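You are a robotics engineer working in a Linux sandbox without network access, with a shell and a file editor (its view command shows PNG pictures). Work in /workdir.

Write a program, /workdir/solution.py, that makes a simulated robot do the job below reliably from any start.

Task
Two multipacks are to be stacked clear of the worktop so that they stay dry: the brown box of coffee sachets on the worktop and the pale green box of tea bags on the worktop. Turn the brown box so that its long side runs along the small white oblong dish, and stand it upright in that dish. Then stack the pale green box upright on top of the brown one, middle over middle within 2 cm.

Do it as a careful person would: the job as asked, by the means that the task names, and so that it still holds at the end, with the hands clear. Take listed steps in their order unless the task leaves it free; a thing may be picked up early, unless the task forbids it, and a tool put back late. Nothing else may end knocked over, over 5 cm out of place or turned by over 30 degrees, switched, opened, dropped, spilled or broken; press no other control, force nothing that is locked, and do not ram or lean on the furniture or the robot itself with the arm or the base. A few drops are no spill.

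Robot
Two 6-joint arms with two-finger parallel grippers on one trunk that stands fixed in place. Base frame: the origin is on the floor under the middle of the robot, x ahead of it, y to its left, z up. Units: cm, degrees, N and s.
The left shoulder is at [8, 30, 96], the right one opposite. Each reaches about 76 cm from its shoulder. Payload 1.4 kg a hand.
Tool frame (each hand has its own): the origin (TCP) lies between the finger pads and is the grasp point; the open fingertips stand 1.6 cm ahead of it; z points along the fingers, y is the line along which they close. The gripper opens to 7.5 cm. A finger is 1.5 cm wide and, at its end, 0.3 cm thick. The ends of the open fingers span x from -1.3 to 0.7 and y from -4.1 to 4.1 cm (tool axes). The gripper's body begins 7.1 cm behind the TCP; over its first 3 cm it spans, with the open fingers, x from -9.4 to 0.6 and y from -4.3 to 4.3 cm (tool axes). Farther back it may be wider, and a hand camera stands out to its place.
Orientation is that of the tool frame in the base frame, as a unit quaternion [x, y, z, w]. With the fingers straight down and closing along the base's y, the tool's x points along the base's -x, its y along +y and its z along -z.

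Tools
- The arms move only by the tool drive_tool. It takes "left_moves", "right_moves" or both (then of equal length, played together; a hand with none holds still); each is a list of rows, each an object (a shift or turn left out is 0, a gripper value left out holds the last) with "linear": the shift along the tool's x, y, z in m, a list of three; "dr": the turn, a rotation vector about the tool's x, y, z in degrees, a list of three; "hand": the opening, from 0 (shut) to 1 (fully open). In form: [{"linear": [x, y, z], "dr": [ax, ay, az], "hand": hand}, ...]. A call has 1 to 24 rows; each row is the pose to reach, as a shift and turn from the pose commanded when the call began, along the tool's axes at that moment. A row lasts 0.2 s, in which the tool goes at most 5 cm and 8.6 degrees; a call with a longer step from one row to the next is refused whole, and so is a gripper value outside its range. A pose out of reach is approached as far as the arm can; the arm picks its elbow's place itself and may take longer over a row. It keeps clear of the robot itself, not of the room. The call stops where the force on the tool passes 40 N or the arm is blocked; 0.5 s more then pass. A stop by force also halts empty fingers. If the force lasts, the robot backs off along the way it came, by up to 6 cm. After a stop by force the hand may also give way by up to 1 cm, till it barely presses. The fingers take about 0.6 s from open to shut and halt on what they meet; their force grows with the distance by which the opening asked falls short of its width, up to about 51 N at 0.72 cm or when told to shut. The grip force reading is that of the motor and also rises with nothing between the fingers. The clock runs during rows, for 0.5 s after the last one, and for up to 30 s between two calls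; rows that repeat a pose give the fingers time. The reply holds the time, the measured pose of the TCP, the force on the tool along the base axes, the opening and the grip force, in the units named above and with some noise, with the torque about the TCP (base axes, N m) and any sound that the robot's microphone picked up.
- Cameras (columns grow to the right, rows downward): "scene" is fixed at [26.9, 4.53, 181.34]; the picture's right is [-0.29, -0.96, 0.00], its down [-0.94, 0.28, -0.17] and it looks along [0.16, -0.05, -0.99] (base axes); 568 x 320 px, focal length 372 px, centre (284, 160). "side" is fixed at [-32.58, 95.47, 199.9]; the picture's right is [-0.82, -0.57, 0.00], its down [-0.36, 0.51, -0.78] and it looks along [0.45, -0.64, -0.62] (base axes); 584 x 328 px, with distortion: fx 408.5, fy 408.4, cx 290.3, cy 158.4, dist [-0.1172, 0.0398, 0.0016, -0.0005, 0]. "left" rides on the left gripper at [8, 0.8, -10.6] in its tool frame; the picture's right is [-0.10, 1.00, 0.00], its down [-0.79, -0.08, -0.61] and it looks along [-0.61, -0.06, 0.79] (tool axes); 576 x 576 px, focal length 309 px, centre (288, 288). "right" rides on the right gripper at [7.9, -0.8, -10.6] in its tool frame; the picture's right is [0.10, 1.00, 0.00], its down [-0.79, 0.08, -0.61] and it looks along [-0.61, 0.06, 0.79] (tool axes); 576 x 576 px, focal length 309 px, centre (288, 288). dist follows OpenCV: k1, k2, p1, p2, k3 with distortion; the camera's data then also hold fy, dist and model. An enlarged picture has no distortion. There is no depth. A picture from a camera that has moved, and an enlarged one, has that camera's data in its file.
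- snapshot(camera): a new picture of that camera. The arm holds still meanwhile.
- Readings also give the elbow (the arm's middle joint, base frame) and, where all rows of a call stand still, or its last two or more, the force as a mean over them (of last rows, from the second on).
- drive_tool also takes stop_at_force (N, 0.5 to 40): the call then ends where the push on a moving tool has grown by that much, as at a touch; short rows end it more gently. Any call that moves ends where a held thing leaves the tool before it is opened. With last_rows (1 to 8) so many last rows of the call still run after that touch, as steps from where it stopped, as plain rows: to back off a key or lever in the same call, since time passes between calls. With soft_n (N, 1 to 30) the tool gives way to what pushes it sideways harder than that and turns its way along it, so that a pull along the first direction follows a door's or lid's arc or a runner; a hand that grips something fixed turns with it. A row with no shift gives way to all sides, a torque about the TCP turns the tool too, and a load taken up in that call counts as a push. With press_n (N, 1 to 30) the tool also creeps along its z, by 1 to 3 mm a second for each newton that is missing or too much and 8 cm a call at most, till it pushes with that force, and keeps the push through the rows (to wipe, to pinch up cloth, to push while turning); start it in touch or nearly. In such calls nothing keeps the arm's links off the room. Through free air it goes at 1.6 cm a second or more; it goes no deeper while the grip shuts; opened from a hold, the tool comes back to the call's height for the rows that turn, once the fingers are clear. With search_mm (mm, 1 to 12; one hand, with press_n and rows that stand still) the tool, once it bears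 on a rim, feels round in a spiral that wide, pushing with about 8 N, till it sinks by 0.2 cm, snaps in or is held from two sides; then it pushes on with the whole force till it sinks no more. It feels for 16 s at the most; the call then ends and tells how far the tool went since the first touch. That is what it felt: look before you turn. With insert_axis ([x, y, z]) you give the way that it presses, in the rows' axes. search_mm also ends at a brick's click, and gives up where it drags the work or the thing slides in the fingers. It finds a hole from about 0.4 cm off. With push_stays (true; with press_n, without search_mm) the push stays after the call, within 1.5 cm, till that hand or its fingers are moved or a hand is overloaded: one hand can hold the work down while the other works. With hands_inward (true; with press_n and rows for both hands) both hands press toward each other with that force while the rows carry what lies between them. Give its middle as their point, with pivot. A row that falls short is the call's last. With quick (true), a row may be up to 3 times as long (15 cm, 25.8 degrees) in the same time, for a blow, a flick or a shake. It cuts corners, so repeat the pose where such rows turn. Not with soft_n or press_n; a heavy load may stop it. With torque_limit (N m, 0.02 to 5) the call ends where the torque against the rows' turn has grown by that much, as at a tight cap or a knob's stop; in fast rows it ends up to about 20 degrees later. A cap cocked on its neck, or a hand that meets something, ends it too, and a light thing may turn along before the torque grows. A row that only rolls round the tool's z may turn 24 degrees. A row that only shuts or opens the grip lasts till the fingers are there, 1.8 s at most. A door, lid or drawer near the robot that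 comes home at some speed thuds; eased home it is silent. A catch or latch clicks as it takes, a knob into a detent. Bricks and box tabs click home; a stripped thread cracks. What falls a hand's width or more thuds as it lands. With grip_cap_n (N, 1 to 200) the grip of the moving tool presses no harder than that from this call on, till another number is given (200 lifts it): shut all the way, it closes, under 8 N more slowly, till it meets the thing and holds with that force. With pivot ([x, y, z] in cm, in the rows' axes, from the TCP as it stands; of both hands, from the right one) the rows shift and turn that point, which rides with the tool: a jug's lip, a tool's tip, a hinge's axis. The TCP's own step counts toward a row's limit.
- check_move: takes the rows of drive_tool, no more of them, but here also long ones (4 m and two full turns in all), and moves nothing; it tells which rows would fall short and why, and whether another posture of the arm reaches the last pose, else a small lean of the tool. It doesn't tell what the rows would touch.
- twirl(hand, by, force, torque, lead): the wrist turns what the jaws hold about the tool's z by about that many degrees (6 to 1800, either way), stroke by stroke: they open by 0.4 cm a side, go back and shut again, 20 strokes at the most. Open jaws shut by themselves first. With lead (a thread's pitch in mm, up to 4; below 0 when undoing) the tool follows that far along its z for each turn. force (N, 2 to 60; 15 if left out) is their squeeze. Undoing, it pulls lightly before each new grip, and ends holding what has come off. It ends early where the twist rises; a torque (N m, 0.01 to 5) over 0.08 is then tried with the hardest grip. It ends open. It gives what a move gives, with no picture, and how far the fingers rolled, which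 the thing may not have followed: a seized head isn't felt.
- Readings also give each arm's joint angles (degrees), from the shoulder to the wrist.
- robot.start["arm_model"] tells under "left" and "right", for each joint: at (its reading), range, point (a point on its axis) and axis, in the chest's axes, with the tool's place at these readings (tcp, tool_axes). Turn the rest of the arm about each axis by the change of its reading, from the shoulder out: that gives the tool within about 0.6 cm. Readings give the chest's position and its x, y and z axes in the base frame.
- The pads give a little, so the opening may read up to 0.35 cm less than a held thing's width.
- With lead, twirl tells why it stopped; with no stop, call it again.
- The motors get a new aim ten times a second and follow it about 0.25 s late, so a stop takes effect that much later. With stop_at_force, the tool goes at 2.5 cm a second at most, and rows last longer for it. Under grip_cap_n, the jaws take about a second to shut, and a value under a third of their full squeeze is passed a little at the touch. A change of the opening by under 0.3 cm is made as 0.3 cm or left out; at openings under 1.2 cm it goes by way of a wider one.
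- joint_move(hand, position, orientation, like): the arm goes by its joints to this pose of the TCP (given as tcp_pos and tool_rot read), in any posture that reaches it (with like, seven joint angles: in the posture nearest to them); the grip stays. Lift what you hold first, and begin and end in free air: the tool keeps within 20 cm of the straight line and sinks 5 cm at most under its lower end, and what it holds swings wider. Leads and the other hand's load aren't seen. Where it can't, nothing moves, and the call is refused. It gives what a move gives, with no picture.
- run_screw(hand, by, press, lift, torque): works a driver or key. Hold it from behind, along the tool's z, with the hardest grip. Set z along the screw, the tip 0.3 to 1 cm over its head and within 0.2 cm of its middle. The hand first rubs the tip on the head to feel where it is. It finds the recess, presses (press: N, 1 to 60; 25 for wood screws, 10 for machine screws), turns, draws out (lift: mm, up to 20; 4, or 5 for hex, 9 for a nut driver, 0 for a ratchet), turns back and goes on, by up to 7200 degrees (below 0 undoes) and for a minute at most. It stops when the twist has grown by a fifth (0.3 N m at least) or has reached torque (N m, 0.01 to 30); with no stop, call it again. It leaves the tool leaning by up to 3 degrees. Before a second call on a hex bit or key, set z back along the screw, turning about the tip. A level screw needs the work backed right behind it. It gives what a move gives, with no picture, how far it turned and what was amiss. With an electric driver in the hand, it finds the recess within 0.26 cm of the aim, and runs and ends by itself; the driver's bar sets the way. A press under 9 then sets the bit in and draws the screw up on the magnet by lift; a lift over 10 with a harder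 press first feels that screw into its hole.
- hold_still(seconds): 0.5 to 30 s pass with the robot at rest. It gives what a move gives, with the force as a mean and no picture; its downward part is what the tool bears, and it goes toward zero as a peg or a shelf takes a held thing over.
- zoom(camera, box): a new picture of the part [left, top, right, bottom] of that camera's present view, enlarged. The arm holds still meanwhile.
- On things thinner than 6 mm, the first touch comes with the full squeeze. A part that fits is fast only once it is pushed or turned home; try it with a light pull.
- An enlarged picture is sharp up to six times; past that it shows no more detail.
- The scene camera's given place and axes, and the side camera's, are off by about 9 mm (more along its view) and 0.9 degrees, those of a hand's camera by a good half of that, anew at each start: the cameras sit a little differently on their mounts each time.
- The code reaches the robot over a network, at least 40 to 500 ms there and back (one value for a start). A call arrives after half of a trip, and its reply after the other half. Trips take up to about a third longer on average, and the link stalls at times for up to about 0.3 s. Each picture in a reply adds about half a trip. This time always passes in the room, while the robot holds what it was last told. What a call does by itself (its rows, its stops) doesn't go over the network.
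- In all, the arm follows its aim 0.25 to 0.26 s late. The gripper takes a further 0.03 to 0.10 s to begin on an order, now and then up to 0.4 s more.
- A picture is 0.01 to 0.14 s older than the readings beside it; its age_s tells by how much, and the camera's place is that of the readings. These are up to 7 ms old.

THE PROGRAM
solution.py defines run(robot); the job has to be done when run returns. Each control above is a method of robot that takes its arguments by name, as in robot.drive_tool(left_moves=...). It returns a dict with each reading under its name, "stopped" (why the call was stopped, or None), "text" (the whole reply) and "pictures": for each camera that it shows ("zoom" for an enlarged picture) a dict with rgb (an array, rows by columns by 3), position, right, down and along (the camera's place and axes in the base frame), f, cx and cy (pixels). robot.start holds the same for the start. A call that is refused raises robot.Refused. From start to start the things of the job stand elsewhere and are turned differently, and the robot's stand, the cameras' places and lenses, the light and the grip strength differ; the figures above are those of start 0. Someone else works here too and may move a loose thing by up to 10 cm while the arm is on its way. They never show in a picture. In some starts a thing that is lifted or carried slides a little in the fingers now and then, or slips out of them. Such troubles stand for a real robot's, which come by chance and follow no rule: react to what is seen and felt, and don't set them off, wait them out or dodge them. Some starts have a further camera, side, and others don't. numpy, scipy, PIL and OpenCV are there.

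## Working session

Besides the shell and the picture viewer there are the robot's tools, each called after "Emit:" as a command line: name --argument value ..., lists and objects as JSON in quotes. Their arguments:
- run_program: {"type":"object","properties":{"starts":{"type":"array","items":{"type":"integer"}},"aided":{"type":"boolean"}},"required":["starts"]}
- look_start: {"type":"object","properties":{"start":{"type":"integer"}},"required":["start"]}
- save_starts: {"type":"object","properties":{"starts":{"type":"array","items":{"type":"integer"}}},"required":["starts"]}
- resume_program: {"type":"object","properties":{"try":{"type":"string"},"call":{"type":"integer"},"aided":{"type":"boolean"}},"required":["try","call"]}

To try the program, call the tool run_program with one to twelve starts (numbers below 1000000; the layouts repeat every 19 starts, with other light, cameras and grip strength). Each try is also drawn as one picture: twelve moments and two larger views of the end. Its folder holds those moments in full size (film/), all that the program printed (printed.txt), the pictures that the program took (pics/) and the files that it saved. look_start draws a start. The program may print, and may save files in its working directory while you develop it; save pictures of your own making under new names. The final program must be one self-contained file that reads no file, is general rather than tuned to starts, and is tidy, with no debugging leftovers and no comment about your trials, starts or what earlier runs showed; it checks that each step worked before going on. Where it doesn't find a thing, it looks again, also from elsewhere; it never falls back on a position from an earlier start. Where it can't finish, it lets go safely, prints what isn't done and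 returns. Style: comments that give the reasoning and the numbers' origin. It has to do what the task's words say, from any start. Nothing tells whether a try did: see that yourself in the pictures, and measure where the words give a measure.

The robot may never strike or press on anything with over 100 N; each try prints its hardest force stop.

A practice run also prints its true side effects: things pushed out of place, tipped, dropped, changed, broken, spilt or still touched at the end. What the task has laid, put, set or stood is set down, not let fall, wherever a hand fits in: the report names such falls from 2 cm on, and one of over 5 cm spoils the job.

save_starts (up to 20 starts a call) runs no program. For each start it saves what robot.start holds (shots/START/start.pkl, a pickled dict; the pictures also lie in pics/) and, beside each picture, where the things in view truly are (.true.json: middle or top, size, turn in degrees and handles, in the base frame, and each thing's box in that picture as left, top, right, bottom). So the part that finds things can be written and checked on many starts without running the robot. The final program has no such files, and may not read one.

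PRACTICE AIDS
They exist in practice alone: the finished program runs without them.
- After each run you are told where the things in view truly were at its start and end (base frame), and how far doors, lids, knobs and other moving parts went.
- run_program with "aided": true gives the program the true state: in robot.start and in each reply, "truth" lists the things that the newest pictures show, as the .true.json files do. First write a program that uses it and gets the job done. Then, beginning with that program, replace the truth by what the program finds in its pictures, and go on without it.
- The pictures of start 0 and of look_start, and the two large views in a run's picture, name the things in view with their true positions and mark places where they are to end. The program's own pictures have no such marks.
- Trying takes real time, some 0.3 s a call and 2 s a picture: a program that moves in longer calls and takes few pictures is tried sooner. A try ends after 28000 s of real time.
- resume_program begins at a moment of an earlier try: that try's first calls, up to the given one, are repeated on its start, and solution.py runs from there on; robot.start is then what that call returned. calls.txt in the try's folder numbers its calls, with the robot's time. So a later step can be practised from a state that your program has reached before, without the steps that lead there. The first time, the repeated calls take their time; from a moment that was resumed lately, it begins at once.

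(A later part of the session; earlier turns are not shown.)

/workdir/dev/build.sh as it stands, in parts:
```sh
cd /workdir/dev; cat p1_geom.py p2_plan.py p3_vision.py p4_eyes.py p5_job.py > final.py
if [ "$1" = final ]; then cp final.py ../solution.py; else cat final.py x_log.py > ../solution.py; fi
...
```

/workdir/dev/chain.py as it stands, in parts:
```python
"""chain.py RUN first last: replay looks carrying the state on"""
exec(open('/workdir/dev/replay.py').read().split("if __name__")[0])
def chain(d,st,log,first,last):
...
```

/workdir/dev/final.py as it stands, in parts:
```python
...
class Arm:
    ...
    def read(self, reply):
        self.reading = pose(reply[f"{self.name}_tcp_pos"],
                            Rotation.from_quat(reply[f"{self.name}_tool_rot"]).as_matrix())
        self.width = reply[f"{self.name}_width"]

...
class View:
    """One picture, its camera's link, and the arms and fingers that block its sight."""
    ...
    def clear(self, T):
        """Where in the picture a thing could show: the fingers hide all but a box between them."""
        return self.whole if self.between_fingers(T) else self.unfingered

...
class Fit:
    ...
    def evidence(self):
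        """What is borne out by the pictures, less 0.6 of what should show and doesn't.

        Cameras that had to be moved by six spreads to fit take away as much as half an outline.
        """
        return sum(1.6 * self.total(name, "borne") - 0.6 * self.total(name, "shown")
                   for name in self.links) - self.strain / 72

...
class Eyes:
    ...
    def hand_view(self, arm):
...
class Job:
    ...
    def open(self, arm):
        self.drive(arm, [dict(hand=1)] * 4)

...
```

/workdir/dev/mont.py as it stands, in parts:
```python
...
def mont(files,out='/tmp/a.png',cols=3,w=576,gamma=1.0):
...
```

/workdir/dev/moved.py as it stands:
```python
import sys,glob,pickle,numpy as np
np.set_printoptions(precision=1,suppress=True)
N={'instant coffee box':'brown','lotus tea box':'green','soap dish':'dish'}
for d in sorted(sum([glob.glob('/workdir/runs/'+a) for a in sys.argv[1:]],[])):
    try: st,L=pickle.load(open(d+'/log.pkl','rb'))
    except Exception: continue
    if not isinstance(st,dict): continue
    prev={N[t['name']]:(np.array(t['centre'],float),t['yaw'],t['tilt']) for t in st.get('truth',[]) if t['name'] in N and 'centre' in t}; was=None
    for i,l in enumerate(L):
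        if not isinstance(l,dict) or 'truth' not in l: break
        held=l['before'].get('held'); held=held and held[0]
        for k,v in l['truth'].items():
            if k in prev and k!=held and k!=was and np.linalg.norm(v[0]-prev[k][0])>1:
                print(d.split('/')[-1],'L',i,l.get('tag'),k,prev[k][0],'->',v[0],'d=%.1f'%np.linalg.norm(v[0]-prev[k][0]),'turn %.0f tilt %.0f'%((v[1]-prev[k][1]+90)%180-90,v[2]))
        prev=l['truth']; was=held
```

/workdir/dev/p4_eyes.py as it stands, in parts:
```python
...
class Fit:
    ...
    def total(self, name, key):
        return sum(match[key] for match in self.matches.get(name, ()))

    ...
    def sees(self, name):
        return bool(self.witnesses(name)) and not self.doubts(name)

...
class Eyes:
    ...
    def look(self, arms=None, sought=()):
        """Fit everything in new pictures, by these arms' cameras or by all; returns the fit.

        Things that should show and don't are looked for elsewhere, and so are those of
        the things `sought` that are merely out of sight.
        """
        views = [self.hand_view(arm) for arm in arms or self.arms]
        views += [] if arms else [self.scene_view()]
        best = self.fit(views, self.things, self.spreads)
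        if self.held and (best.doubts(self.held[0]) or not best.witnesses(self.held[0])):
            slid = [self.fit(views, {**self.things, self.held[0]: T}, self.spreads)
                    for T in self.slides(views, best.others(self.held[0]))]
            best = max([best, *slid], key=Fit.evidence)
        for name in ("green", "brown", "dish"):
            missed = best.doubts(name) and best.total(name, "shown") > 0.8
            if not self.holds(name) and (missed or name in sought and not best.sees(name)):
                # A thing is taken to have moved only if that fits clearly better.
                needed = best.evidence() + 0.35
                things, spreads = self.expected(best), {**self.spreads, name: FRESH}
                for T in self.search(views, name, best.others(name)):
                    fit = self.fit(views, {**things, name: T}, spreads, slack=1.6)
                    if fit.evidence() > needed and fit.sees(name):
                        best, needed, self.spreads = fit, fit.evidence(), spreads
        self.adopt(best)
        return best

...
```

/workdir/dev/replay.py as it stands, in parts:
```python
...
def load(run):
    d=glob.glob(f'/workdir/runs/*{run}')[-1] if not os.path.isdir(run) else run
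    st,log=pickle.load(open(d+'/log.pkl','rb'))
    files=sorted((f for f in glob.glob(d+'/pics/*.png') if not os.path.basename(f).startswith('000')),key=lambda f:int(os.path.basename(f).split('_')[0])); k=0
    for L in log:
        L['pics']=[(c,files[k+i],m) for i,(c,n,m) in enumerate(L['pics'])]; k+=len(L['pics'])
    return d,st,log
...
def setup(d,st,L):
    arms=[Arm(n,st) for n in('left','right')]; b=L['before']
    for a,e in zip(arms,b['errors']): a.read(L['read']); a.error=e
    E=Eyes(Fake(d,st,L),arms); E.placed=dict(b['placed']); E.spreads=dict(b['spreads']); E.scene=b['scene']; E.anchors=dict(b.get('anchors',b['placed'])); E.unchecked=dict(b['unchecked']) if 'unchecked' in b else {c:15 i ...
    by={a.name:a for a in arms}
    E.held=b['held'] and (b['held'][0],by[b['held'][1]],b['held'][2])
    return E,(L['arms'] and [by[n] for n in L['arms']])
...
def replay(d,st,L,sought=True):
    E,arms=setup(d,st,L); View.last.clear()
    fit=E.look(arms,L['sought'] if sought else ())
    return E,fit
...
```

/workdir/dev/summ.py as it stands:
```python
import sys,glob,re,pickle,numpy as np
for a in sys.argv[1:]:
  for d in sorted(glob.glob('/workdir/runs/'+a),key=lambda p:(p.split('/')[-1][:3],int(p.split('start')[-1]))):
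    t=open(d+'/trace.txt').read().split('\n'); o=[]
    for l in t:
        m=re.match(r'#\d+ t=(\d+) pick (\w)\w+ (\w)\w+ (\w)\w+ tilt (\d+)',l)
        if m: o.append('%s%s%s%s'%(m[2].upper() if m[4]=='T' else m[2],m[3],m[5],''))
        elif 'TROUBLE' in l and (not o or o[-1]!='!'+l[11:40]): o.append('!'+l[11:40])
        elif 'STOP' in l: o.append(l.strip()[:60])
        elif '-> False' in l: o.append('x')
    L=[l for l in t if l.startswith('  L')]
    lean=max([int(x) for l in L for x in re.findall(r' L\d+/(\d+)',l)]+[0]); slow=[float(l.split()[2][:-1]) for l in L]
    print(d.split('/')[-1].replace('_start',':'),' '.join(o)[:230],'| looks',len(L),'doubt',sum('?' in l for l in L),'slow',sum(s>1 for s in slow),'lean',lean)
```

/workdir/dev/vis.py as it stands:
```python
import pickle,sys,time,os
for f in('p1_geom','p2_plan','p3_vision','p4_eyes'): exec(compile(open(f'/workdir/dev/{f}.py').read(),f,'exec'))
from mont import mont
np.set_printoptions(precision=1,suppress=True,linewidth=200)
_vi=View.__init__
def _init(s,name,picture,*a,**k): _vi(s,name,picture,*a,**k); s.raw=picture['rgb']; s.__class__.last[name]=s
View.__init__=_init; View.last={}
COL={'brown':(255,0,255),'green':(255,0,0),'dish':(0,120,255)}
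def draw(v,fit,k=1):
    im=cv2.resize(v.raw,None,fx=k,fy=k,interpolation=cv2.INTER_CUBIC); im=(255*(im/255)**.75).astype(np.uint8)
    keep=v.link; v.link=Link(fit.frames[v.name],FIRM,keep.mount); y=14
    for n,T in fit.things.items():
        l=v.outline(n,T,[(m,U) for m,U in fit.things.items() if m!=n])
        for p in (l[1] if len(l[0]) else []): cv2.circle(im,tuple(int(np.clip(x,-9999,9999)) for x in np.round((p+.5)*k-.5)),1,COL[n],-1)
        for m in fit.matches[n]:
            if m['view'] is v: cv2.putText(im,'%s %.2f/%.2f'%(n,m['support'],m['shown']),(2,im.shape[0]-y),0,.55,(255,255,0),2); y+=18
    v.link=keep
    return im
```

```bash
cd /workdir/dev; python3 summ.py '009*' | cut -c1-260; python3 moved.py '009*'; echo; grep -v '^     #' ../runs/009_start27/trace.txt | grep -B7 -A5 "STOP" | cut -c1-170; echo; grep -v '^     #' ../runs/009_start29/trace.txt | sed -n '/pick green/,$p' | head -60 | cut -c1-150
```

```text
009:4 gr70 Br65 Gl50 | looks 46 doubt 1 slow 1 lean 2
009:23 gl70 Br70 Gl50 | looks 47 doubt 3 slow 2 lean 2
009:24 gl80 br55 Bl70 Gl60 | looks 59 doubt 1 slow 1 lean 4
009:25 Br50 Gl50 | looks 31 doubt 0 slow 1 lean 2
009:26 gr55 Br50 Gr50 | looks 49 doubt 2 slow 1 lean 0
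009:27 gr60 x Br50 Gr65 #172 STOP stopped in row 5 (right hand): the held thing left !the green box has slipped out Gr70 | looks 57 doubt 0 slow 2 lean 4
009:28 gl55 Br50 Gl75 | looks 49 doubt 4 slow 2 lean 3
009:29 Br50 !the green box has been moved Br70 !the green box has been moved Br40 !the green box has been moved #60 STOP stopped in row 3 (right hand): the held thing left  !the brown box has slipped out #61 STOP stopped in row 1 (right  | looks 44 doubt 0 slo
009:30 Br50 Gr75 | looks 31 doubt 1 slow 1 lean 0
009:31 gr50 Br50 Gr45 | looks 49 doubt 2 slow 1 lean 3
009:32 Br50 Gr60 | looks 33 doubt 1 slow 1 lean 3
009:33 gl55 Br75 Gl60 | looks 45 doubt 1 slow 1 lean 2
009_start28 L 10 pick green [58.6 14.7 86.5] -> [59.4 16.2 86.5] d=1.7 turn -3 tilt 0

  L33 #155 0.2s b:r1.7   g:lr3.8  d:l0.7   d[ 0.8 -0.3  0. ] -0 g[ 0.8 -0.2  0. ] 1 b[ 0.8 -0.4  0. ] -0
  L34 #158 0.1s b:r1.1   g:r1.4   d:0.0    d[ 0.8 -0.3  0. ] -0 g[ 0.9 -0.2 -0. ] 1 b[ 0.8 -0.4  0. ] -0
  L35 #160 0.1s b:r0.8   g:r1.1   d:0.0    d[ 0.8 -0.3  0. ] -0 g[ 0.9 -0.2 -0. ] 0 b[ 0.8 -0.3  0. ] -0
  L36 #162 0.1s b:r0.4   g:r0.9   d:0.0    d[ 0.8 -0.3  0. ] -0 g[ 0.9 -0.2 -0. ] 1 b[ 0.7 -0.3  0. ] -0
  L37 #164 0.1s b:0.2    g:r0.9   d:0.0    d[ 0.8 -0.3  0. ] -0 g[ 0.9 -0.2 -0. ] 1 b[ 0.7 -0.3  0. ] -0
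#169 t=182 carry
  L38 #171 0.3s b:l0.8   g:lr2.7  d:l0.4   d[ 0.8 -0.3  0. ] -0 b[ 0.8 -0.3 -0. ] 1 g[ 0.8 -0.3  0. ] -1
   #172 STOP stopped in row 5 (right hand): the held thing left the tool; the commanded pose is now the measured one None
   TROUBLE the green box has slipped out of the fingers
#172 t=185 back_off
#174 t=191 survey
  L39 #178 2.7s b:lrs4.2 g:lrs4.3 d:lrs2.0 d[ 0.8 -0.1 -0. ] 0 b[ 0.8 -0.1 -0.1] -0 g[ 0.9 -0.  -0. ] 1
#179 t=201 pick green right True tilt 70 [51.6 -8.1 93.3] -101

#132 t=225 pick green left True tilt 55 [37.3 -3.2 93.4] -91
  L27 #135 0.2s b:r1.0   g:lr2.5  d:r0.5   g[-0.2  0.   0.3] 3 d[ 0.  -0.4  0.1] -0 b[ 0.1 -0.2 -0.1] 0
  L28 #139 0.2s b:r1.0   g:lr2.7  d:r0.5   g[-0.2  0.   0.3] 3 d[-0.  -0.4  0.1] -0 b[ 0.1 -0.3 -0. ] 0
  L29 #142 0.1s b:0.0    g:l1.6   d:0.0    g[-0.1  0.1  0.3] 2 d[-0.  -0.4  0.1] -0 b[ 0.1 -0.3 -0. ] 0
  L30 #145 0.1s b:0.0    g:l1.2   d:0.0    g[-0.1  0.1  0.3] 1 d[-0.  -0.4  0.1] -0 b[ 0.1 -0.3 -0. ] 0
  L31 #148 0.1s b:0.0    g:l1.1   d:0.0    g[-0.1  0.1  0.3] 1 d[-0.  -0.4  0.1] -0 b[ 0.1 -0.3 -0. ] 0
  L32 #153 0.1s b:0.0    g:l1.0   d:0.0    g[-0.1  0.   0.3] 1 d[-0.  -0.4  0.1] -0 b[ 0.1 -0.3 -0. ] 0
#158 t=262 carry
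  L33 #160 0.2s b:r1.0   g:lr1.8  d:r0.6   d[ 0.  -0.4  0.1] -1 b[ 0.1 -0.3  0. ] 0 g[-0.1  0.1  0.4] 3
  L34 #163 0.2s b:r1.0   g:lr3.1  d:r0.6   d[ 0.  -0.4  0.1] -0 b[ 0.1 -0.3  0. ] 0 g[-0.1 -0.2  0.4] 2 L1/2
  L35 #166 0.2s b:r1.0   g:lr3.2  d:r0.6   d[ 0.  -0.4  0.1] -0 b[ 0.1 -0.3  0. ] 0 g[-0.1 -0.2  0.4] 1 L1/2
  L36 #169 0.2s b:r1.0   g:lr2.6  d:r0.6   d[ 0.  -0.4  0.1] -0 b[ 0.1 -0.3  0. ] 0 g[-0.1 -0.4  0.4] 2 L2/2
  L37 #173 0.2s b:r1.0   g:lr2.5  d:r0.6   d[ 0.  -0.4  0.1] -0 b[ 0.1 -0.3  0. ] 0 g[ 0.1 -0.2  0.3] -1 L2/3
  L38 #176 0.2s b:r1.1   g:lr3.0  d:r0.6   d[ 0.  -0.4  0.1] -0 b[ 0.1 -0.3  0. ] 0 g[ 0.1 -0.4  0.1] 0 L3/4
#177 t=287 set_down
  L39 #180 0.4s b:rs2.8  g:lrs4.8 d:r1.0   d[ 0.  -0.4  0.1] -0 b[ 0.  -0.4  0. ] 1 g[-0.1 -0.6  0.1] 1
  L40 #186 0.4s b:rs2.6  g:lrs5.0 d:r1.0   d[-0.  -0.5  0.1] 0 b[ 0.  -0.4  0. ] 1 g[-0.1 -0.5  0.1] 1
#186 t=293 touch_down
  L41 #199 0.4s b:rs2.4  g:lrs5.1 d:r1.0   d[ 0.  -0.5  0.1] -0 b[-0.  -0.4  0. ] 1 g[-0.1 -0.5  0. ] 1
   -> True
#199 t=308 release
  L42 #204 0.3s b:rs2.6  g:lrs6.4 d:r1.0   d[ 0.1 -0.5  0. ] -0 b[-0.  -0.4  0. ] 1 g[-0.  -0.5 -0. ] 1
#204 t=317 survey
  L43 #209 0.4s b:lrs4.1 g:lrs4.7 d:lr1.8  d[ 0.1 -0.6 -0.1] -1 b[-0.  -0.6 -0. ] 1 g[-0.  -0.6 -0.1] 0
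```

```bash
cd /workdir/dev; sed -n 1,60p ../runs/009_start29/trace.txt | cut -c1-150; echo; grep -B22 -A2 "L 10\|  L10 " ../runs/009_start28/trace.txt | cut -c1-150
```

```text
     #1 l go 19.3/60 miss [ 0.1  0.  -0.1]/0.8 w7.49 m22
     #2 r go 19.5/60 miss [-0.   0.  -0.1]/0.6 w7.49 m22
#2 t=9 survey
  L0 #5 13.2s b:lrs5.5 g:lrs5.4 d:lrs2.7 g[ 0.4 -0.3  0.1] -1 b[ 0.4 -0.4  0. ] 1 d[ 0.3 -0.4  0. ] -0
     #6 l go 15.9/23 miss [ 0.1 -0.   0.5]/1.0 w7.49 m40
#6 t=28 pick brown right True tilt 50 [37.2 -3.4 80.4] 59
     #7 r go 20.0/12 miss [-0.3 -0.2  0.2]/0.4 w7.49 m65
  L1 #9 1.7s b:lr3.0  g:r1.1   d:l0.9   g[ 1.6  6.  -0.5] 20 b[ 0.4 -0.1  0.1] 1 d[ 0.4 -0.4 -0. ] 0
   TROUBLE the green box has been moved
#9 t=31 back_off
#9 t=31 survey
     #10 r go 20.2/13 miss [ 0.3  0.4 -0.6]/0.6 w7.49 m24
     #11 l go 15.5/21 miss [-0.1  0.1 -0.4]/0.4 w7.49 m23
  L2 #14 4.9s b:lrs5.7 g:lrs5.5 d:lrs2.7 g[ 0.3 -0.3  0.2] -0 b[ 0.4 -0.5  0.1] 0 d[ 0.4 -0.5  0.1] -0
     #15 l go 17.3/11 miss [-0.1  0.   0.6]/0.5 w7.49 m44
#15 t=51 pick brown right True tilt 70 [37.3 -3.5 80.5] 59
     #16 r go 19.8/33 miss [ 0.3 -0.4  0.8]/1.3 w7.49 m45
  L3 #18 1.6s b:lr2.6  g:r1.2   d:l1.0   g[0.6 6.  0.1] 27 b[ 0.4 -0.4  0. ] -0 d[ 0.3 -0.5 -0. ] 0
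   TROUBLE the green box has been moved
#18 t=54 back_off
#18 t=54 survey
     #19 r go 20.1/33 miss [-0.3  0.3 -0.7]/1.5 w7.49 m24
     #20 l go 17.4/11 miss [ 0.  -0.1 -0.3]/0.5 w7.49 m22
  L4 #23 4.5s b:lrs5.6 g:lrs5.6 d:lrs2.7 g[ 0.3 -0.4  0.2] -0 b[ 0.4 -0.5  0.1] 0 d[ 0.4 -0.6  0. ] -0
     #24 l go 14.7/31 miss [-0.2  0.3  0. ]/1.0 w7.49 m32
#24 t=73 pick brown right True tilt 40 [37.3 -3.6 80.4] 59
     #25 r go 19.2/4 miss [-0.1 -0.5  0.6]/0.5 w7.49 m48
  L5 #27 0.2s b:lr3.2  g:r0.8   d:l0.9   g[ 0.3 -0.4  0.2] -0 b[ 0.3 -0.5  0. ] 0 d[ 0.3 -0.5 -0. ] -0
     #28 r go 1.2/1 miss [0.4 0.1 0.1]/0.4 w7.49 m52
     #29 r go 0.4/0 miss [ 0.   0.  -0.5]/0.4 w7.49 m52
     #30 r go 0.5/0 miss [-0.   0.2 -0.3]/0.4 w7.49 m52
     #31 r go 0.3/0 miss [-0.1 -0.  -0.2]/0.5 w7.49 m51
  L6 #33 0.3s b:lr3.3  g:r0.8   d:l1.0   g[ 0.4 -0.4  0.2] 0 b[ 0.4 -0.5  0. ] 0 d[ 0.3 -0.5 -0. ] -1
     #34 r go 2.3/1 miss [-0.1 -0.3  0.9]/0.6 w7.49 m52
     #35 r go 1.0/1 miss [0.3 0.2 0.5]/1.6 w7.49 m54
     #36 r go 0.6/2 miss [-0.   0.  -0.4]/0.5 w7.49 m54
     #37 r go 0.4/0 miss [-0.2  0.  -0.4]/0.8 w7.49 m53
  L7 #38 0.1s b:r1.6   g:r0.8   d:0.1    g[ 0.3 -0.4  0.2] 0 b[ 0.3 -0.4  0. ] 0 d[ 0.3 -0.5 -0. ] -1
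     #39 r go 2.4/1 miss [ 0.  -0.   0.4]/0.3 w7.49 m52
     #40 r go 0.4/0 miss [0.2 0.  0.4]/0.7 w7.49 m52
     #41 r go 0.4/1 miss [-0.1 -0.1 -0.1]/0.4 w7.49 m53
  L8 #42 0.1s b:r1.3   g:r0.7   d:0.0    g[ 0.3 -0.4  0.2] 0 b[ 0.3 -0.5 -0. ] 0 d[ 0.3 -0.5 -0. ] -1
     #43 r go 2.5/1 miss [-0.5 -0.4 -0.5]/1.1 w7.49 m53
     #44 r go 0.8/1 miss [0.1 0.2 0.2]/0.2 w7.49 m51
     #45 r go 0.3/0 miss [0.2 0.2 0.3]/0.4 w7.49 m51
     #46 r go 0.4/0 miss [0.2 0.1 0. ]/0.5 w7.49 m52
  L9 #47 0.1s b:r1.1   g:r0.7   d:0.0    g[ 0.3 -0.4  0.2] -0 b[ 0.4 -0.5 -0. ] 0 d[ 0.3 -0.5 -0. ] -1
     #48 r go 2.4/0 miss [-0.6 -0.4 -0.5]/1.1 w7.49 m51
     #49 r go 0.8/1 miss [0.2 0.1 0.2]/0.4 w7.49 m48
     #50 r go 0.3/0 miss [0.2 0.1 0.1]/0.3 w7.49 m48
     #51 r go 0.3/0 miss [ 0.1  0.1 -0. ]/0.3 w7.49 m49
  L10 #52 0.1s b:r1.4   g:r0.6   d:0.0    g[ 0.3 -0.4  0.2] -1 b[ 0.3 -0.5  0. ] 0 d[ 0.3 -0.5 -0. ] -1
     #54 r go 1.2/0 miss [-0.4 -0.1 -1. ]/1.2 w4.41 m48
     #55 r go 1.4/1 miss [-0.6 -0.4 -1. ]/2.4 w4.41 m46
     #56 r go 3.0/2 miss [-0.1 -0.1 -0.1]/0.4 w4.41 m42
     #57 r go 0.2/0 miss [-0.1 -0.  -0.1]/0.3 w4.41 m42
#57 t=118 carry
  L11 #59 1.1s b:lr2.2  g:r1.1   d:l0.8   g[-0.2  5.  -0.4] 31 d[ 0.4 -0.6 -0. ] -0 b[ 0.4 -0.3  0.2] -2
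   TROUBLE the green box has been moved
#59 t=118 back_off

     #33 l go 2.5/2 miss [-0.3  0.2 -0. ]/0.9 w7.50 m3
     #34 l go 0.3/1 miss [ 0.1 -0.1  0.5]/0.9 w7.50 m3
     #35 l go 0.6/1 miss [-0.1 -0.  -0.8]/0.7 w7.50 m4
     #36 l go 0.8/1 miss [-0.   0.   0.1]/0.3 w7.50 m4
  L6 #37 0.1s b:0.0    g:l0.8   d:0.0    g[-0.3  0.9  0.2] -1 b[-0.1  0.8  0. ] 1 d[-0.   0.7  0.1] 1
     #38 l go 2.7/0 miss [ 0.2 -0.1  0.5]/0.7 w7.50 m6
     #39 l go 0.5/1 miss [-0.2  0.1 -0.3]/0.5 w7.50 m7
     #40 l go 0.4/0 miss [ 0.1 -0.   0.9]/0.8 w7.50 m6
     #41 l go 0.9/1 miss [ 0.1 -0.1  0.7]/1.0 w7.50 m6
  L7 #42 0.1s b:0.0    g:l0.7   d:0.0    g[-0.3  1.   0.2] -1 b[-0.1  0.8  0. ] 1 d[-0.   0.7  0.1] 1
     #43 l go 1.0/1 miss [-0.3  0.  -1.6]/2.2 w7.50 m9
     #44 l go 1.6/2 miss [-0.1  0.  -0.1]/0.6 w7.50 m11
  L8 #45 0.1s b:0.0    g:l0.8   d:0.0    g[-0.3  0.8  0.2] -0 b[-0.1  0.8  0. ] 1 d[-0.   0.7  0.1] 1
     #46 l go 2.3/1 miss [0.1 0.  1.4]/1.6 w7.50 m9
     #47 l go 1.5/2 miss [ 0.1 -0.   0.7]/0.5 w7.50 m8
     #48 l go 0.7/1 miss [ 0.2 -0.2  0.5]/1.0 w7.50 m9
     #49 l go 0.5/1 miss [ 0.2 -0.2  0.4]/1.3 w7.50 m10
  L9 #50 0.1s b:0.0    g:l0.7   d:0.0    g[-0.3  0.9  0.2] -1 b[-0.1  0.8  0. ] 1 d[-0.   0.7  0.1] 1
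     #51 l go 0.9/1 miss [ 0.3 -0.6  0.5]/1.6 w7.49 m12
     #52 l go 0.8/2 miss [-0.  -0.4  0.3]/0.7 w7.49 m13
     #53 l go 0.5/1 miss [-0.  -0.3  0.3]/0.5 w7.49 m12
     #54 l go 0.4/1 miss [-0.1  1.1 -0.4]/1.6 w7.50 m13
  L10 #55 0.1s b:0.0    g:l0.9   d:0.0    g[-0.9 -0.2  0.2] 2 b[-0.1  0.8  0. ] 1 d[-0.   0.7  0.1] 1
     #57 l go 1.2/0 miss [ 0.   0.  -1.1]/0.6 w4.51 m11
     #58 l go 1.4/1 miss [-0.3  0.3 -1.2]/1.6 w4.51 m11
```

```bash
cd /workdir/dev; cat replay.py | head -50; cat show.py; export OMP_NUM_THREADS=1; python3 replay.py 009_start29 1 1n
```

```text
"""python3 replay.py RUN L1 L2 ... : re-run logged looks, draw overlays to /tmp/a.png"""
exec(open('/workdir/dev/vis.py').read())
from PIL import Image
import glob
def load(run):
    d=glob.glob(f'/workdir/runs/*{run}')[-1] if not os.path.isdir(run) else run
    st,log=pickle.load(open(d+'/log.pkl','rb'))
    files=sorted((f for f in glob.glob(d+'/pics/*.png') if not os.path.basename(f).startswith('000')),key=lambda f:int(os.path.basename(f).split('_')[0])); k=0
    for L in log:
        L['pics']=[(c,files[k+i],m) for i,(c,n,m) in enumerate(L['pics'])]; k+=len(L['pics'])
    return d,st,log
class Fake:
    def __init__(s,d,st,L): s.d=d; s.start=st; s.L=L
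    def get(s,c,key):
        cam,n,meta=next(p for p in s.L['pics'] if p[0]==c)
        return {'pictures':{key:dict(meta,rgb=np.array(Image.open(n).convert('RGB')))}}
    def snapshot(s,camera): return s.get(camera,camera)
    def zoom(s,camera,box): return s.get(camera,'zoom')
def setup(d,st,L):
    arms=[Arm(n,st) for n in('left','right')]; b=L['before']
    for a,e in zip(arms,b['errors']): a.read(L['read']); a.error=e
    E=Eyes(Fake(d,st,L),arms); E.placed=dict(b['placed']); E.spreads=dict(b['spreads']); E.scene=b['scene']; E.anchors=dict(b.get('anchors',b['placed'])); E.unchecked=dict(b['unchecked']) if 'unchecked' in b else {c:15 if c in b['calibrated'] else 100 for c in E.unchecked}; E.looked_from=b.get('looked_from',E.looked_from)
    by={a.name:a for a in arms}
    E.held=b['held'] and (b['held'][0],by[b['held'][1]],b['held'][2])
    return E,(L['arms'] and [by[n] for n in L['arms']])
def report(eyes,fit,truth):
    o=' '.join((k[0]+':'+''.join(sorted(c[0] for c in fit.witnesses(k)))+'?'*int(fit.doubts(k))+'%.1f'%fit.total(k,'borne')).ljust(8) for k in SIZE)
    for k,T in eyes.things.items():
        if k in truth: c,y,t=truth[k]; o+=' %s%s %.0f'%(k[0],apply(T,UP[None]*SIZE[k][2]/2)[0]-c,skew(yaw_of(T),y))+(' L%.0f/%d'%(lean_of(T),t) if t>1 or lean_of(T)>2 else '')
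    return o
def replay(d,st,L,sought=True):
    E,arms=setup(d,st,L); View.last.clear()
    fit=E.look(arms,L['sought'] if sought else ())
    return E,fit
if __name__=='__main__':
    d,st,log=load(sys.argv[1]); ims=[]
    for a in sys.argv[2:]:
        ns=a.endswith('n'); i=int(a.rstrip('n')); E,fit=replay(d,st,log[i],not ns)
        print(i,log[i]['tag'],report(E,fit,log[i]['truth']))
        for n in fit.matches: print('    ',n,[(m['view'].name,'%.2f/%.2f'%(m['support'],m['shown'])) for m in fit.matches[n]])
        ims+=[draw(v,fit) for v in View.last.values()]
    mont(ims,cols=min(3,len(ims)),w=576 if len(ims)<7 else 480)
"""show.py RUN:i ... chain from 0 to i and draw look i, cropped round the things"""
exec(open('/workdir/dev/chain.py').read().rsplit('if __name__',1)[0])
ims=[]
for a in sys.argv[1:]:
    run,i=a.split(':'); d,st,log=load(run); i=int(i)
    for j,L,E,fit,t in chain(d,st,log,0,i):
        if j>=i-int(os.environ.get('B',0)): print(j,L['tag'][:5],report(E,fit,L['truth']))
    for v in View.last.values():
        im=draw(v,fit,2); cam=fit.frames[v.name]@v.link.mount
        px=np.concatenate([v.project(apply(inverse(cam)@T,OUTLINE*SIZE[n])) for n,T in fit.things.items()])*2
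        lo=np.clip(px.min(0)-30,0,None); hi=np.clip(px.max(0)+30,None,im.shape[1::-1]); s=int(min(max(hi-lo),min(im.shape[:2]))); c=(lo+hi)/2
        x,y=np.clip(c-s/2,0,np.array(im.shape[1::-1])-s).astype(int); im=cv2.resize(im[y:y+s,x:x+s],(520,520),interpolation=cv2.INTER_AREA)
        for k,(n,m) in enumerate((n,m) for n in fit.matches for m in fit.matches[n] if m['view'] is v): cv2.putText(im,'%s %.2f/%.2f'%(n,m['support'],m['shown']),(2,16+18*k),0,.55,(255,255,0),2)
        ims.append(im)
mont(ims,cols=min(3,len(ims)),w=520)
1 pick b:lr3.0  g:r1.1   d:l0.9   g[ 1.6  6.  -0.5] 20 b[ 0.4 -0.1  0.1] 1 d[ 0.4 -0.4 -0. ] 0
     green [('right', '0.90/1.24')]
     brown [('left', '0.97/1.72'), ('right', '0.84/1.60')]
     dish [('left', '0.92/1.00')]
1 pick b:lr3.0  g:r1.1   d:l0.9   g[ 0.5  4.  -0.4] 21 b[ 0.3 -0.1  0.1] 1 d[ 0.3 -0.4 -0. ] -0
     green [('right', '0.92/1.22')]
     brown [('left', '0.97/1.72'), ('right', '0.82/1.60')]
     dish [('left', '0.92/1.00')]
```

```bash
cd /workdir/dev; export OMP_NUM_THREADS=1; cat > /tmp/dbg.py <<'E'
import sys; sys.argv=['x']
exec(open('/workdir/dev/replay.py').read().rsplit('if __name__',1)[0])
d,st,log=load('009_start29'); ims=[]
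L=log[1]; E,arms=setup(d,st,L); View.last.clear()
views=[E.hand_view(a) for a in arms]; fit=E.fit(views,E.things,E.spreads)
print([(n,[(m['view'].name,'%.2f/%.2f'%(m['support'],m['shown'])) for m in fit.matches[n]]) for n in fit.matches],fit.evidence())
ims=[draw(views[1],fit,2)]
E,fit=replay(d,st,L); print(fit.evidence()); ims.append(draw(View.last['right'],fit,2))
ims=[im[:620,:620] for im in ims]
mont(ims,cols=2,w=620)
E
python3 /tmp/dbg.py
```

```text
Traceback (most recent call last):
  File "/tmp/dbg.py", line 2, in <module>
    exec(open('/workdir/dev/replay.py').read().rsplit('if __name__',1)[0])
    ~~~~^^^^^^^^^^^^^^^^^^^^^^^^^^^^^^^^^^^^^^^^^^^^^^^^^^^^^^^^^^^^^^^^^^
  File "<string>", line 2, in <module>
  File "<string>", line 3, in <module>
ModuleNotFoundError: No module named 'mont'
```

View /tmp/a.png

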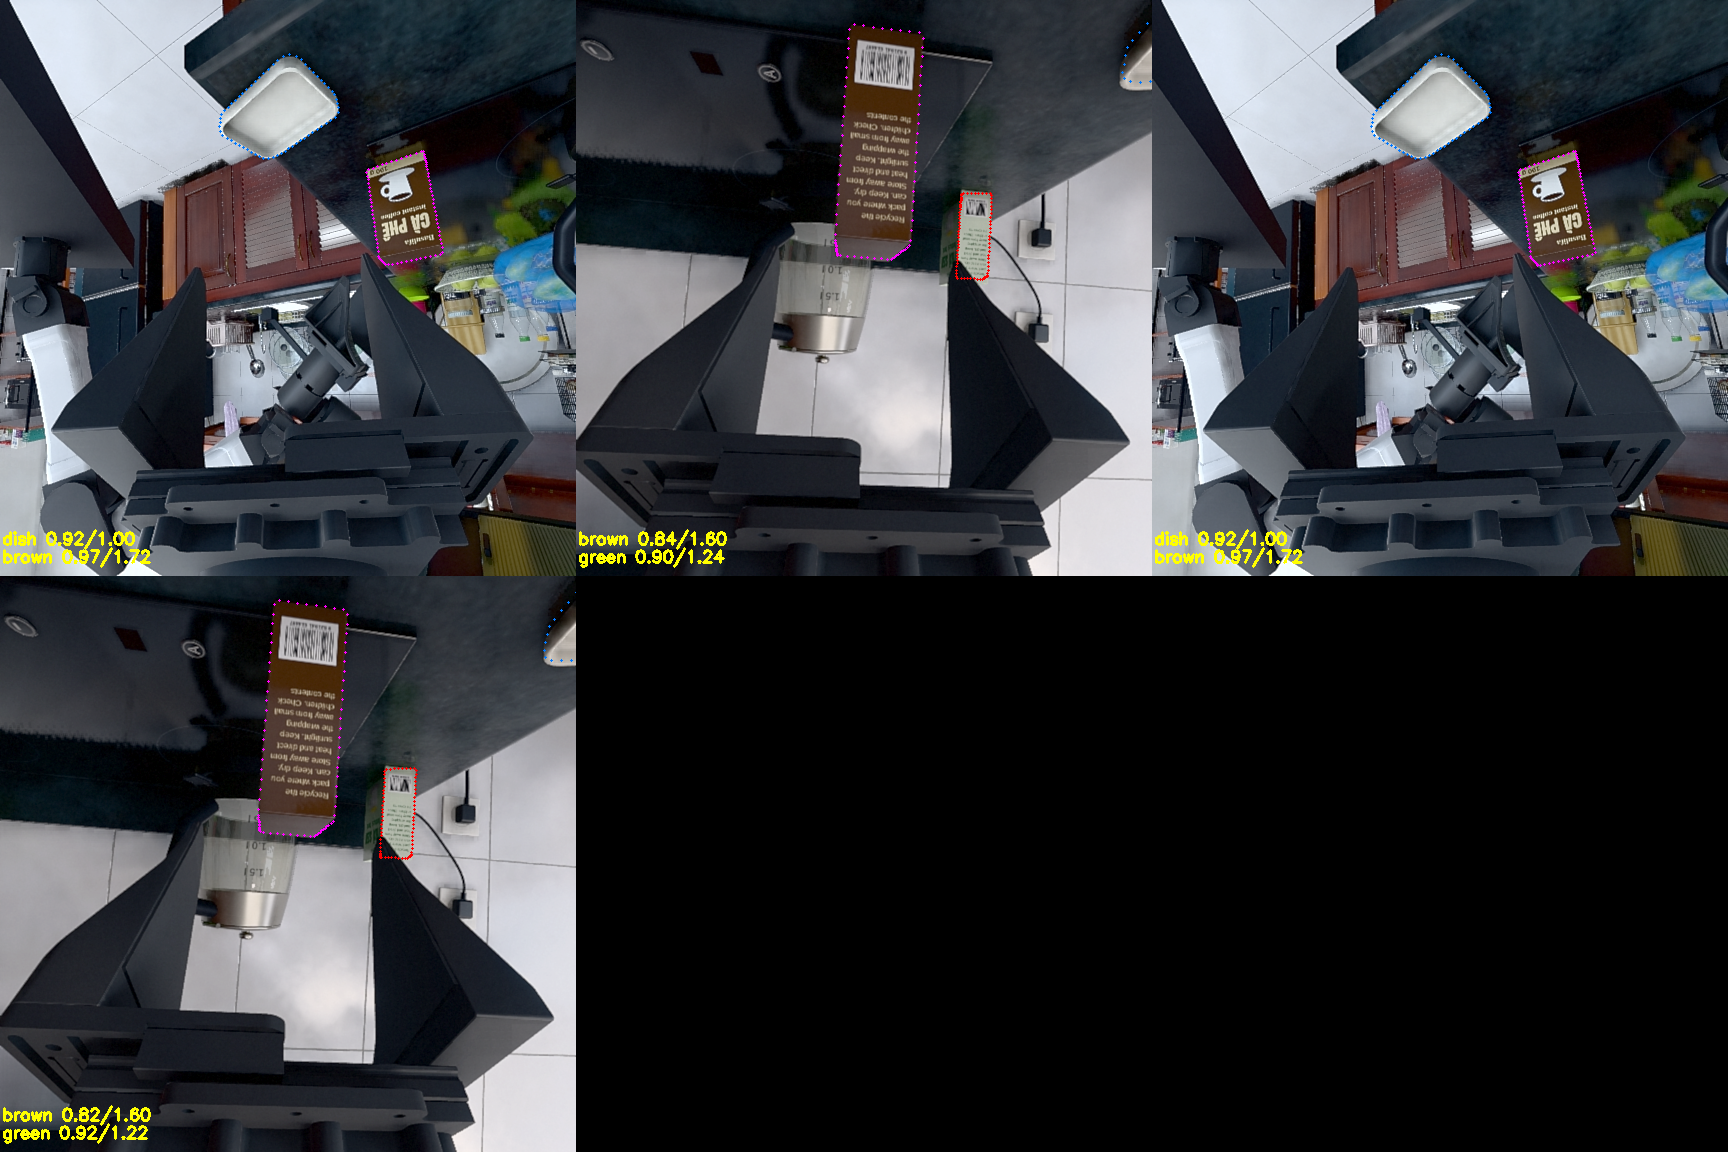

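```bash
cd /workdir/dev; export OMP_NUM_THREADS=1; sed -i 's/^ims=\[im\[:620,:620\].*/ims=[im[300:640,640:980] for im in ims]; m=views[1].maps["green"]; ims.append(cv2.resize(np.repeat((m*255).astype(np.uint8)[...,None],3,2),None,fx=2,fy=2)[300:640,640:980]); ims=[cv2.resize(i,(500,500)) for i in ims]/; s/cols=2,w=620/cols=3,w=500/' /tmp/dbg.py; cp /tmp/dbg.py t_dbg.py; python3 t_dbg.py
```

```text
[('green', [('right', '0.58/1.76')]), ('brown', [('left', '0.97/1.72'), ('right', '0.83/1.60')]), ('dish', [('left', '0.92/1.00')])] 4.194903042990499
4.503037596787018
```

View /tmp/a.png

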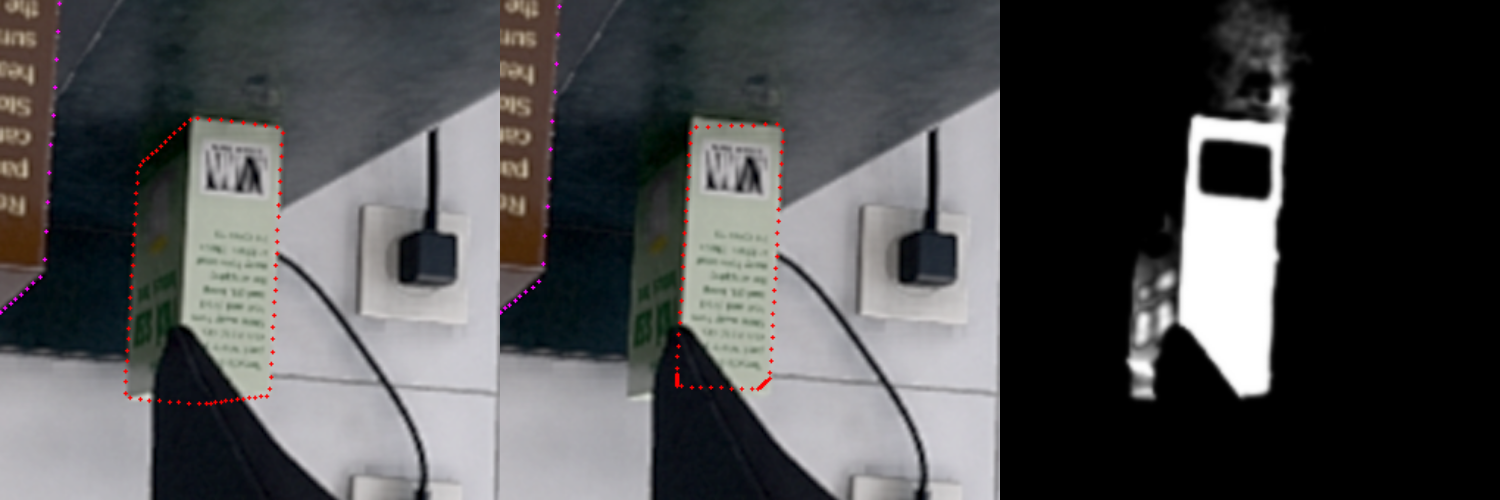

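```bash
cd /workdir/dev; export OMP_NUM_THREADS=1; python3 - <<'E'
e=open('p4_eyes.py').read()
a='''                # A thing is taken to have moved only if that fits clearly better.
                needed = best.evidence() + 0.35
'''
b='''                # A thing is taken to have moved only if that fits clearly better, and not just
                # because a face that is too dark to make out would then be turned away.
                needed, borne = best.evidence() + 0.35, best.total(name, "borne") + 0.4
'''
assert a in e; e=e.replace(a,b)
a='''if fit.evidence() > needed and fit.sees(name):'''
b='''if (fit.evidence() > needed and fit.sees(name)
                            and fit.total(name, "borne") > borne):'''
assert a in e; e=e.replace(a,b)
open('p4_eyes.py','w').write(e)
E
sed -n '1,14p' ../runs/009_start28/trace.txt | cut -c1-150; python3 - <<'E'
import pickle,numpy as np
st,L=pickle.load(open('/workdir/runs/009_start28/log.pkl','rb'))
for i in range(6,12): r=L[i]['read']; print(i,L[i]['truth']['green'],r['left_tcp_pos'],r['left_contact_force'],r['left_joint angles'])
E
python3 replay.py 009_start28 8 9 10
```

```text
     #1 l go 19.4/60 miss [ 0.1 -0.  -0.2]/0.9 w7.50 m22
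     #2 r go 19.5/60 miss [ 0.  -0.  -0.1]/0.8 w7.50 m22
#2 t=9 survey
  L0 #5 11.8s b:lrs4.6 g:lrs5.1 d:lr2.0  g[-0.2  0.8  0.2] -0 b[-0.1  0.8  0.1] 1 d[-0.1  0.8  0.2] 1
     #6 r go 18.2/30 miss [-0.4 -0.3  0.3]/0.5 w7.50 m43
#6 t=25 pick green left False tilt 55 [58.4 15.4 80.2] -45
     #7 l go 24.7/96 miss [-0.2  0.   0.6]/1.2 w7.50 m22
  L1 #9 0.2s b:r0.7   g:lr2.7  d:r0.8   g[-0.2  0.9  0.1] 1 b[-0.2  0.8 -0. ] 1 d[-0.   0.8  0.1] 1
     #10 l go 3.2/7 miss [ 0.1 -0.3  0.2]/1.1 w7.50 m11
     #11 l go 0.4/1 miss [ 0.   0.  -0.6]/0.7 w7.50 m12
     #12 l go 0.6/1 miss [ 0.   0.  -0.6]/0.5 w7.50 m13
     #13 l go 0.6/1 miss [-0.1  0.1 -0.3]/0.5 w7.50 m13
  L2 #15 0.3s b:r0.7   g:lr3.2  d:r0.8   g[-0.2  0.8  0.1] 1 b[-0.1  0.8 -0. ] 1 d[-0.   0.7  0. ] 1
     #16 l go 0.5/4 miss [0.1 0.1 1.7]/2.5 w7.50 m7
6 (array([58.6, 14.6, 86.5]), -135.0, 0) [56.15, 11.22, 89.22] [-5.3, 3.9, -2.2] [31.2, 63.4, 0.0, 34.0, 77.0, 140.0, 87.8]
7 (array([58.6, 14.6, 86.5]), -135.0, 0) [57.54, 12.79, 88.19] [-1.5, 0.8, 1.2] [28.9, 62.2, 0.0, 38.8, 70.1, 139.6, 84.3]
8 (array([58.6, 14.6, 86.5]), -135.0, 0) [56.98, 13.19, 87.2] [6.4, -6.4, -0.6] [28.8, 59.0, 0.0, 47.2, 64.4, 139.6, 82.5]
9 (array([58.6, 14.7, 86.5]), -135.0, 0) [58.66, 14.2, 86.32] [4.4, -7.1, 5.7] [27.1, 61.4, 0.0, 45.0, 61.8, 140.0, 80.8]
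10 (array([59.4, 16.2, 86.5]), -138.0, 0) [58.04, 15.95, 85.29] [-0.9, 2.8, 1.8] [25.6, 59.6, 0.0, 50.3, 59.5, 139.3, 79.3]
11 (array([58.7, 17.2, 88. ]), -128.0, 2) [58.0, 15.87, 87.03] [1.8, -0.7, -3.8] [25.4, 61.7, 0.0, 41.9, 67.4, 138.4, 79.5]
8 pick b:0.0    g:l0.8   d:0.0    g[-0.3  0.8  0.2] -0 b[-0.1  0.8  0. ] 1 d[-0.   0.7  0.1] 1
     green [('left', '0.73/1.07')]
     brown []
     dish []
9 pick b:0.0    g:l0.7   d:0.0    g[-0.3  0.9  0.2] -1 b[-0.1  0.8  0. ] 1 d[-0.   0.7  0.1] 1
     green [('left', '0.83/0.88')]
     brown []
     dish []
10 pick b:0.0    g:l0.9   d:0.0    g[-0.9 -0.2  0.2] 2 b[-0.1  0.8  0. ] 1 d[-0.   0.7  0.1] 1
     green [('left', '0.73/1.22')]
     brown []
     dish []
```

View /tmp/a.png

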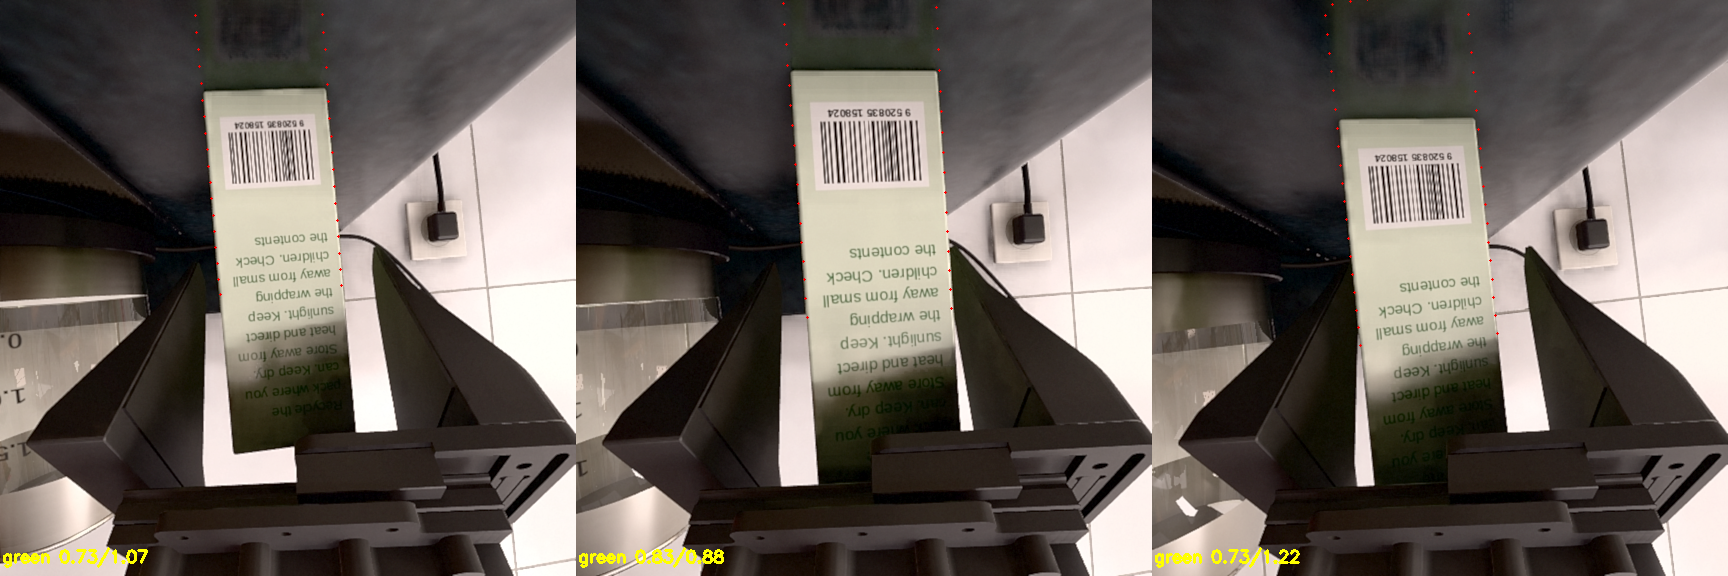

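```bash
cd /workdir/dev; export OMP_NUM_THREADS=1; python3 - <<'E'
import pickle,numpy as np
from scipy.spatial.transform import Rotation as R
np.set_printoptions(precision=1,suppress=True)
st,L=pickle.load(open('/workdir/runs/009_start28/log.pkl','rb'))
for i in range(1,13): e=L[i]['before']['errors'][0]; print(i,e[:3,3],R.from_matrix(e[:3,:3]).as_rotvec(degrees=True),'%.1f'%L[i]['before']['unchecked']['left'],L[i]['read']['left_tcp_pos'])
E
python3 replay.py 009_start28 1 2 3 4 5 6 | grep -v "\[\]"
```

```text
1 [-0.1  0.2  0.6] [-1.5  0.9  4.8] 0.0 [52.15, 9.14, 96.38]
2 [-2.1  0.7 -0.6] [ 0.2 -5.8  5.3] 30.0 [52.63, 8.45, 93.13]
3 [-2.7  0.8 -0.9] [ 2.8 -4.7  7.8] 18.5 [52.87, 8.0, 92.36]
4 [-3.   1.1 -1.2] [ 5.5 -5.1 10. ] 10.7 [53.13, 7.98, 92.44]
5 [-3.1  1.2 -1.4] [ 7.7 -4.8 11.6] 6.5 [54.35, 9.75, 90.05]
6 [-3.2  1.1 -1.6] [ 8.1 -4.5 10.9] 5.6 [56.15, 11.22, 89.22]
7 [-3.3  0.9 -1.8] [ 8.2 -4.5 10.8] 4.6 [57.54, 12.79, 88.19]
8 [-3.3  0.5 -2. ] [ 8.  -4.4 10.8] 3.7 [56.98, 13.19, 87.2]
9 [-3.4  0.4 -1.9] [ 8.  -4.4 10.7] 2.8 [58.66, 14.2, 86.32]
10 [-3.5  0.1 -2. ] [ 7.8 -4.2 10.7] 2.8 [58.04, 15.95, 85.29]
11 [-3.1 -0.2 -2.7] [ 7.9 -4.1 10.5] 3.1 [58.0, 15.87, 87.03]
12 [-3.1 -0.2 -2.7] [ 7.9 -4.1 10.5] 5.7 [57.38, 15.4, 89.08]
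1 pick b:r0.7   g:lr2.7  d:r0.8   g[-0.2  0.9  0.1] 1 b[-0.2  0.8 -0. ] 1 d[-0.   0.8  0.1] 1
     green [('left', '0.67/0.71'), ('right', '0.87/2.53')]
     brown [('right', '0.93/0.73')]
     dish [('right', '0.94/0.83')]
2 pick b:r0.7   g:lr3.2  d:r0.8   g[-0.2  0.8  0.1] 1 b[-0.1  0.8 -0. ] 1 d[-0.   0.7  0. ] 1
     green [('left', '0.68/1.52'), ('right', '0.85/2.50')]
     brown [('right', '0.95/0.73')]
     dish [('right', '0.94/0.81')]
3 pick b:r0.6   g:lr2.9  d:r0.8   g[-0.2  0.8  0.1] 2 b[-0.1  0.8 -0. ] 1 d[-0.   0.7  0.1] 1
     green [('left', '0.66/1.54'), ('right', '0.74/2.50')]
     brown [('right', '0.91/0.71')]
     dish [('right', '0.92/0.81')]
4 pick b:r0.7   g:lr2.9  d:r0.8   g[-0.2  0.9  0.1] 2 b[-0.1  0.8  0. ] 1 d[-0.   0.7  0.1] 1
     green [('left', '0.64/1.53'), ('right', '0.75/2.52')]
     brown [('right', '0.94/0.71')]
     dish [('right', '0.94/0.81')]
5 pick b:0.0    g:l1.0   d:0.0    g[-0.2  0.9  0.2] -1 b[-0.1  0.8  0. ] 1 d[-0.   0.7  0.1] 1
     green [('left', '0.65/1.60')]
6 pick b:0.0    g:l0.8   d:0.0    g[-0.3  0.9  0.2] -1 b[-0.1  0.8  0. ] 1 d[-0.   0.7  0.1] 1
     green [('left', '0.75/1.05')]
```

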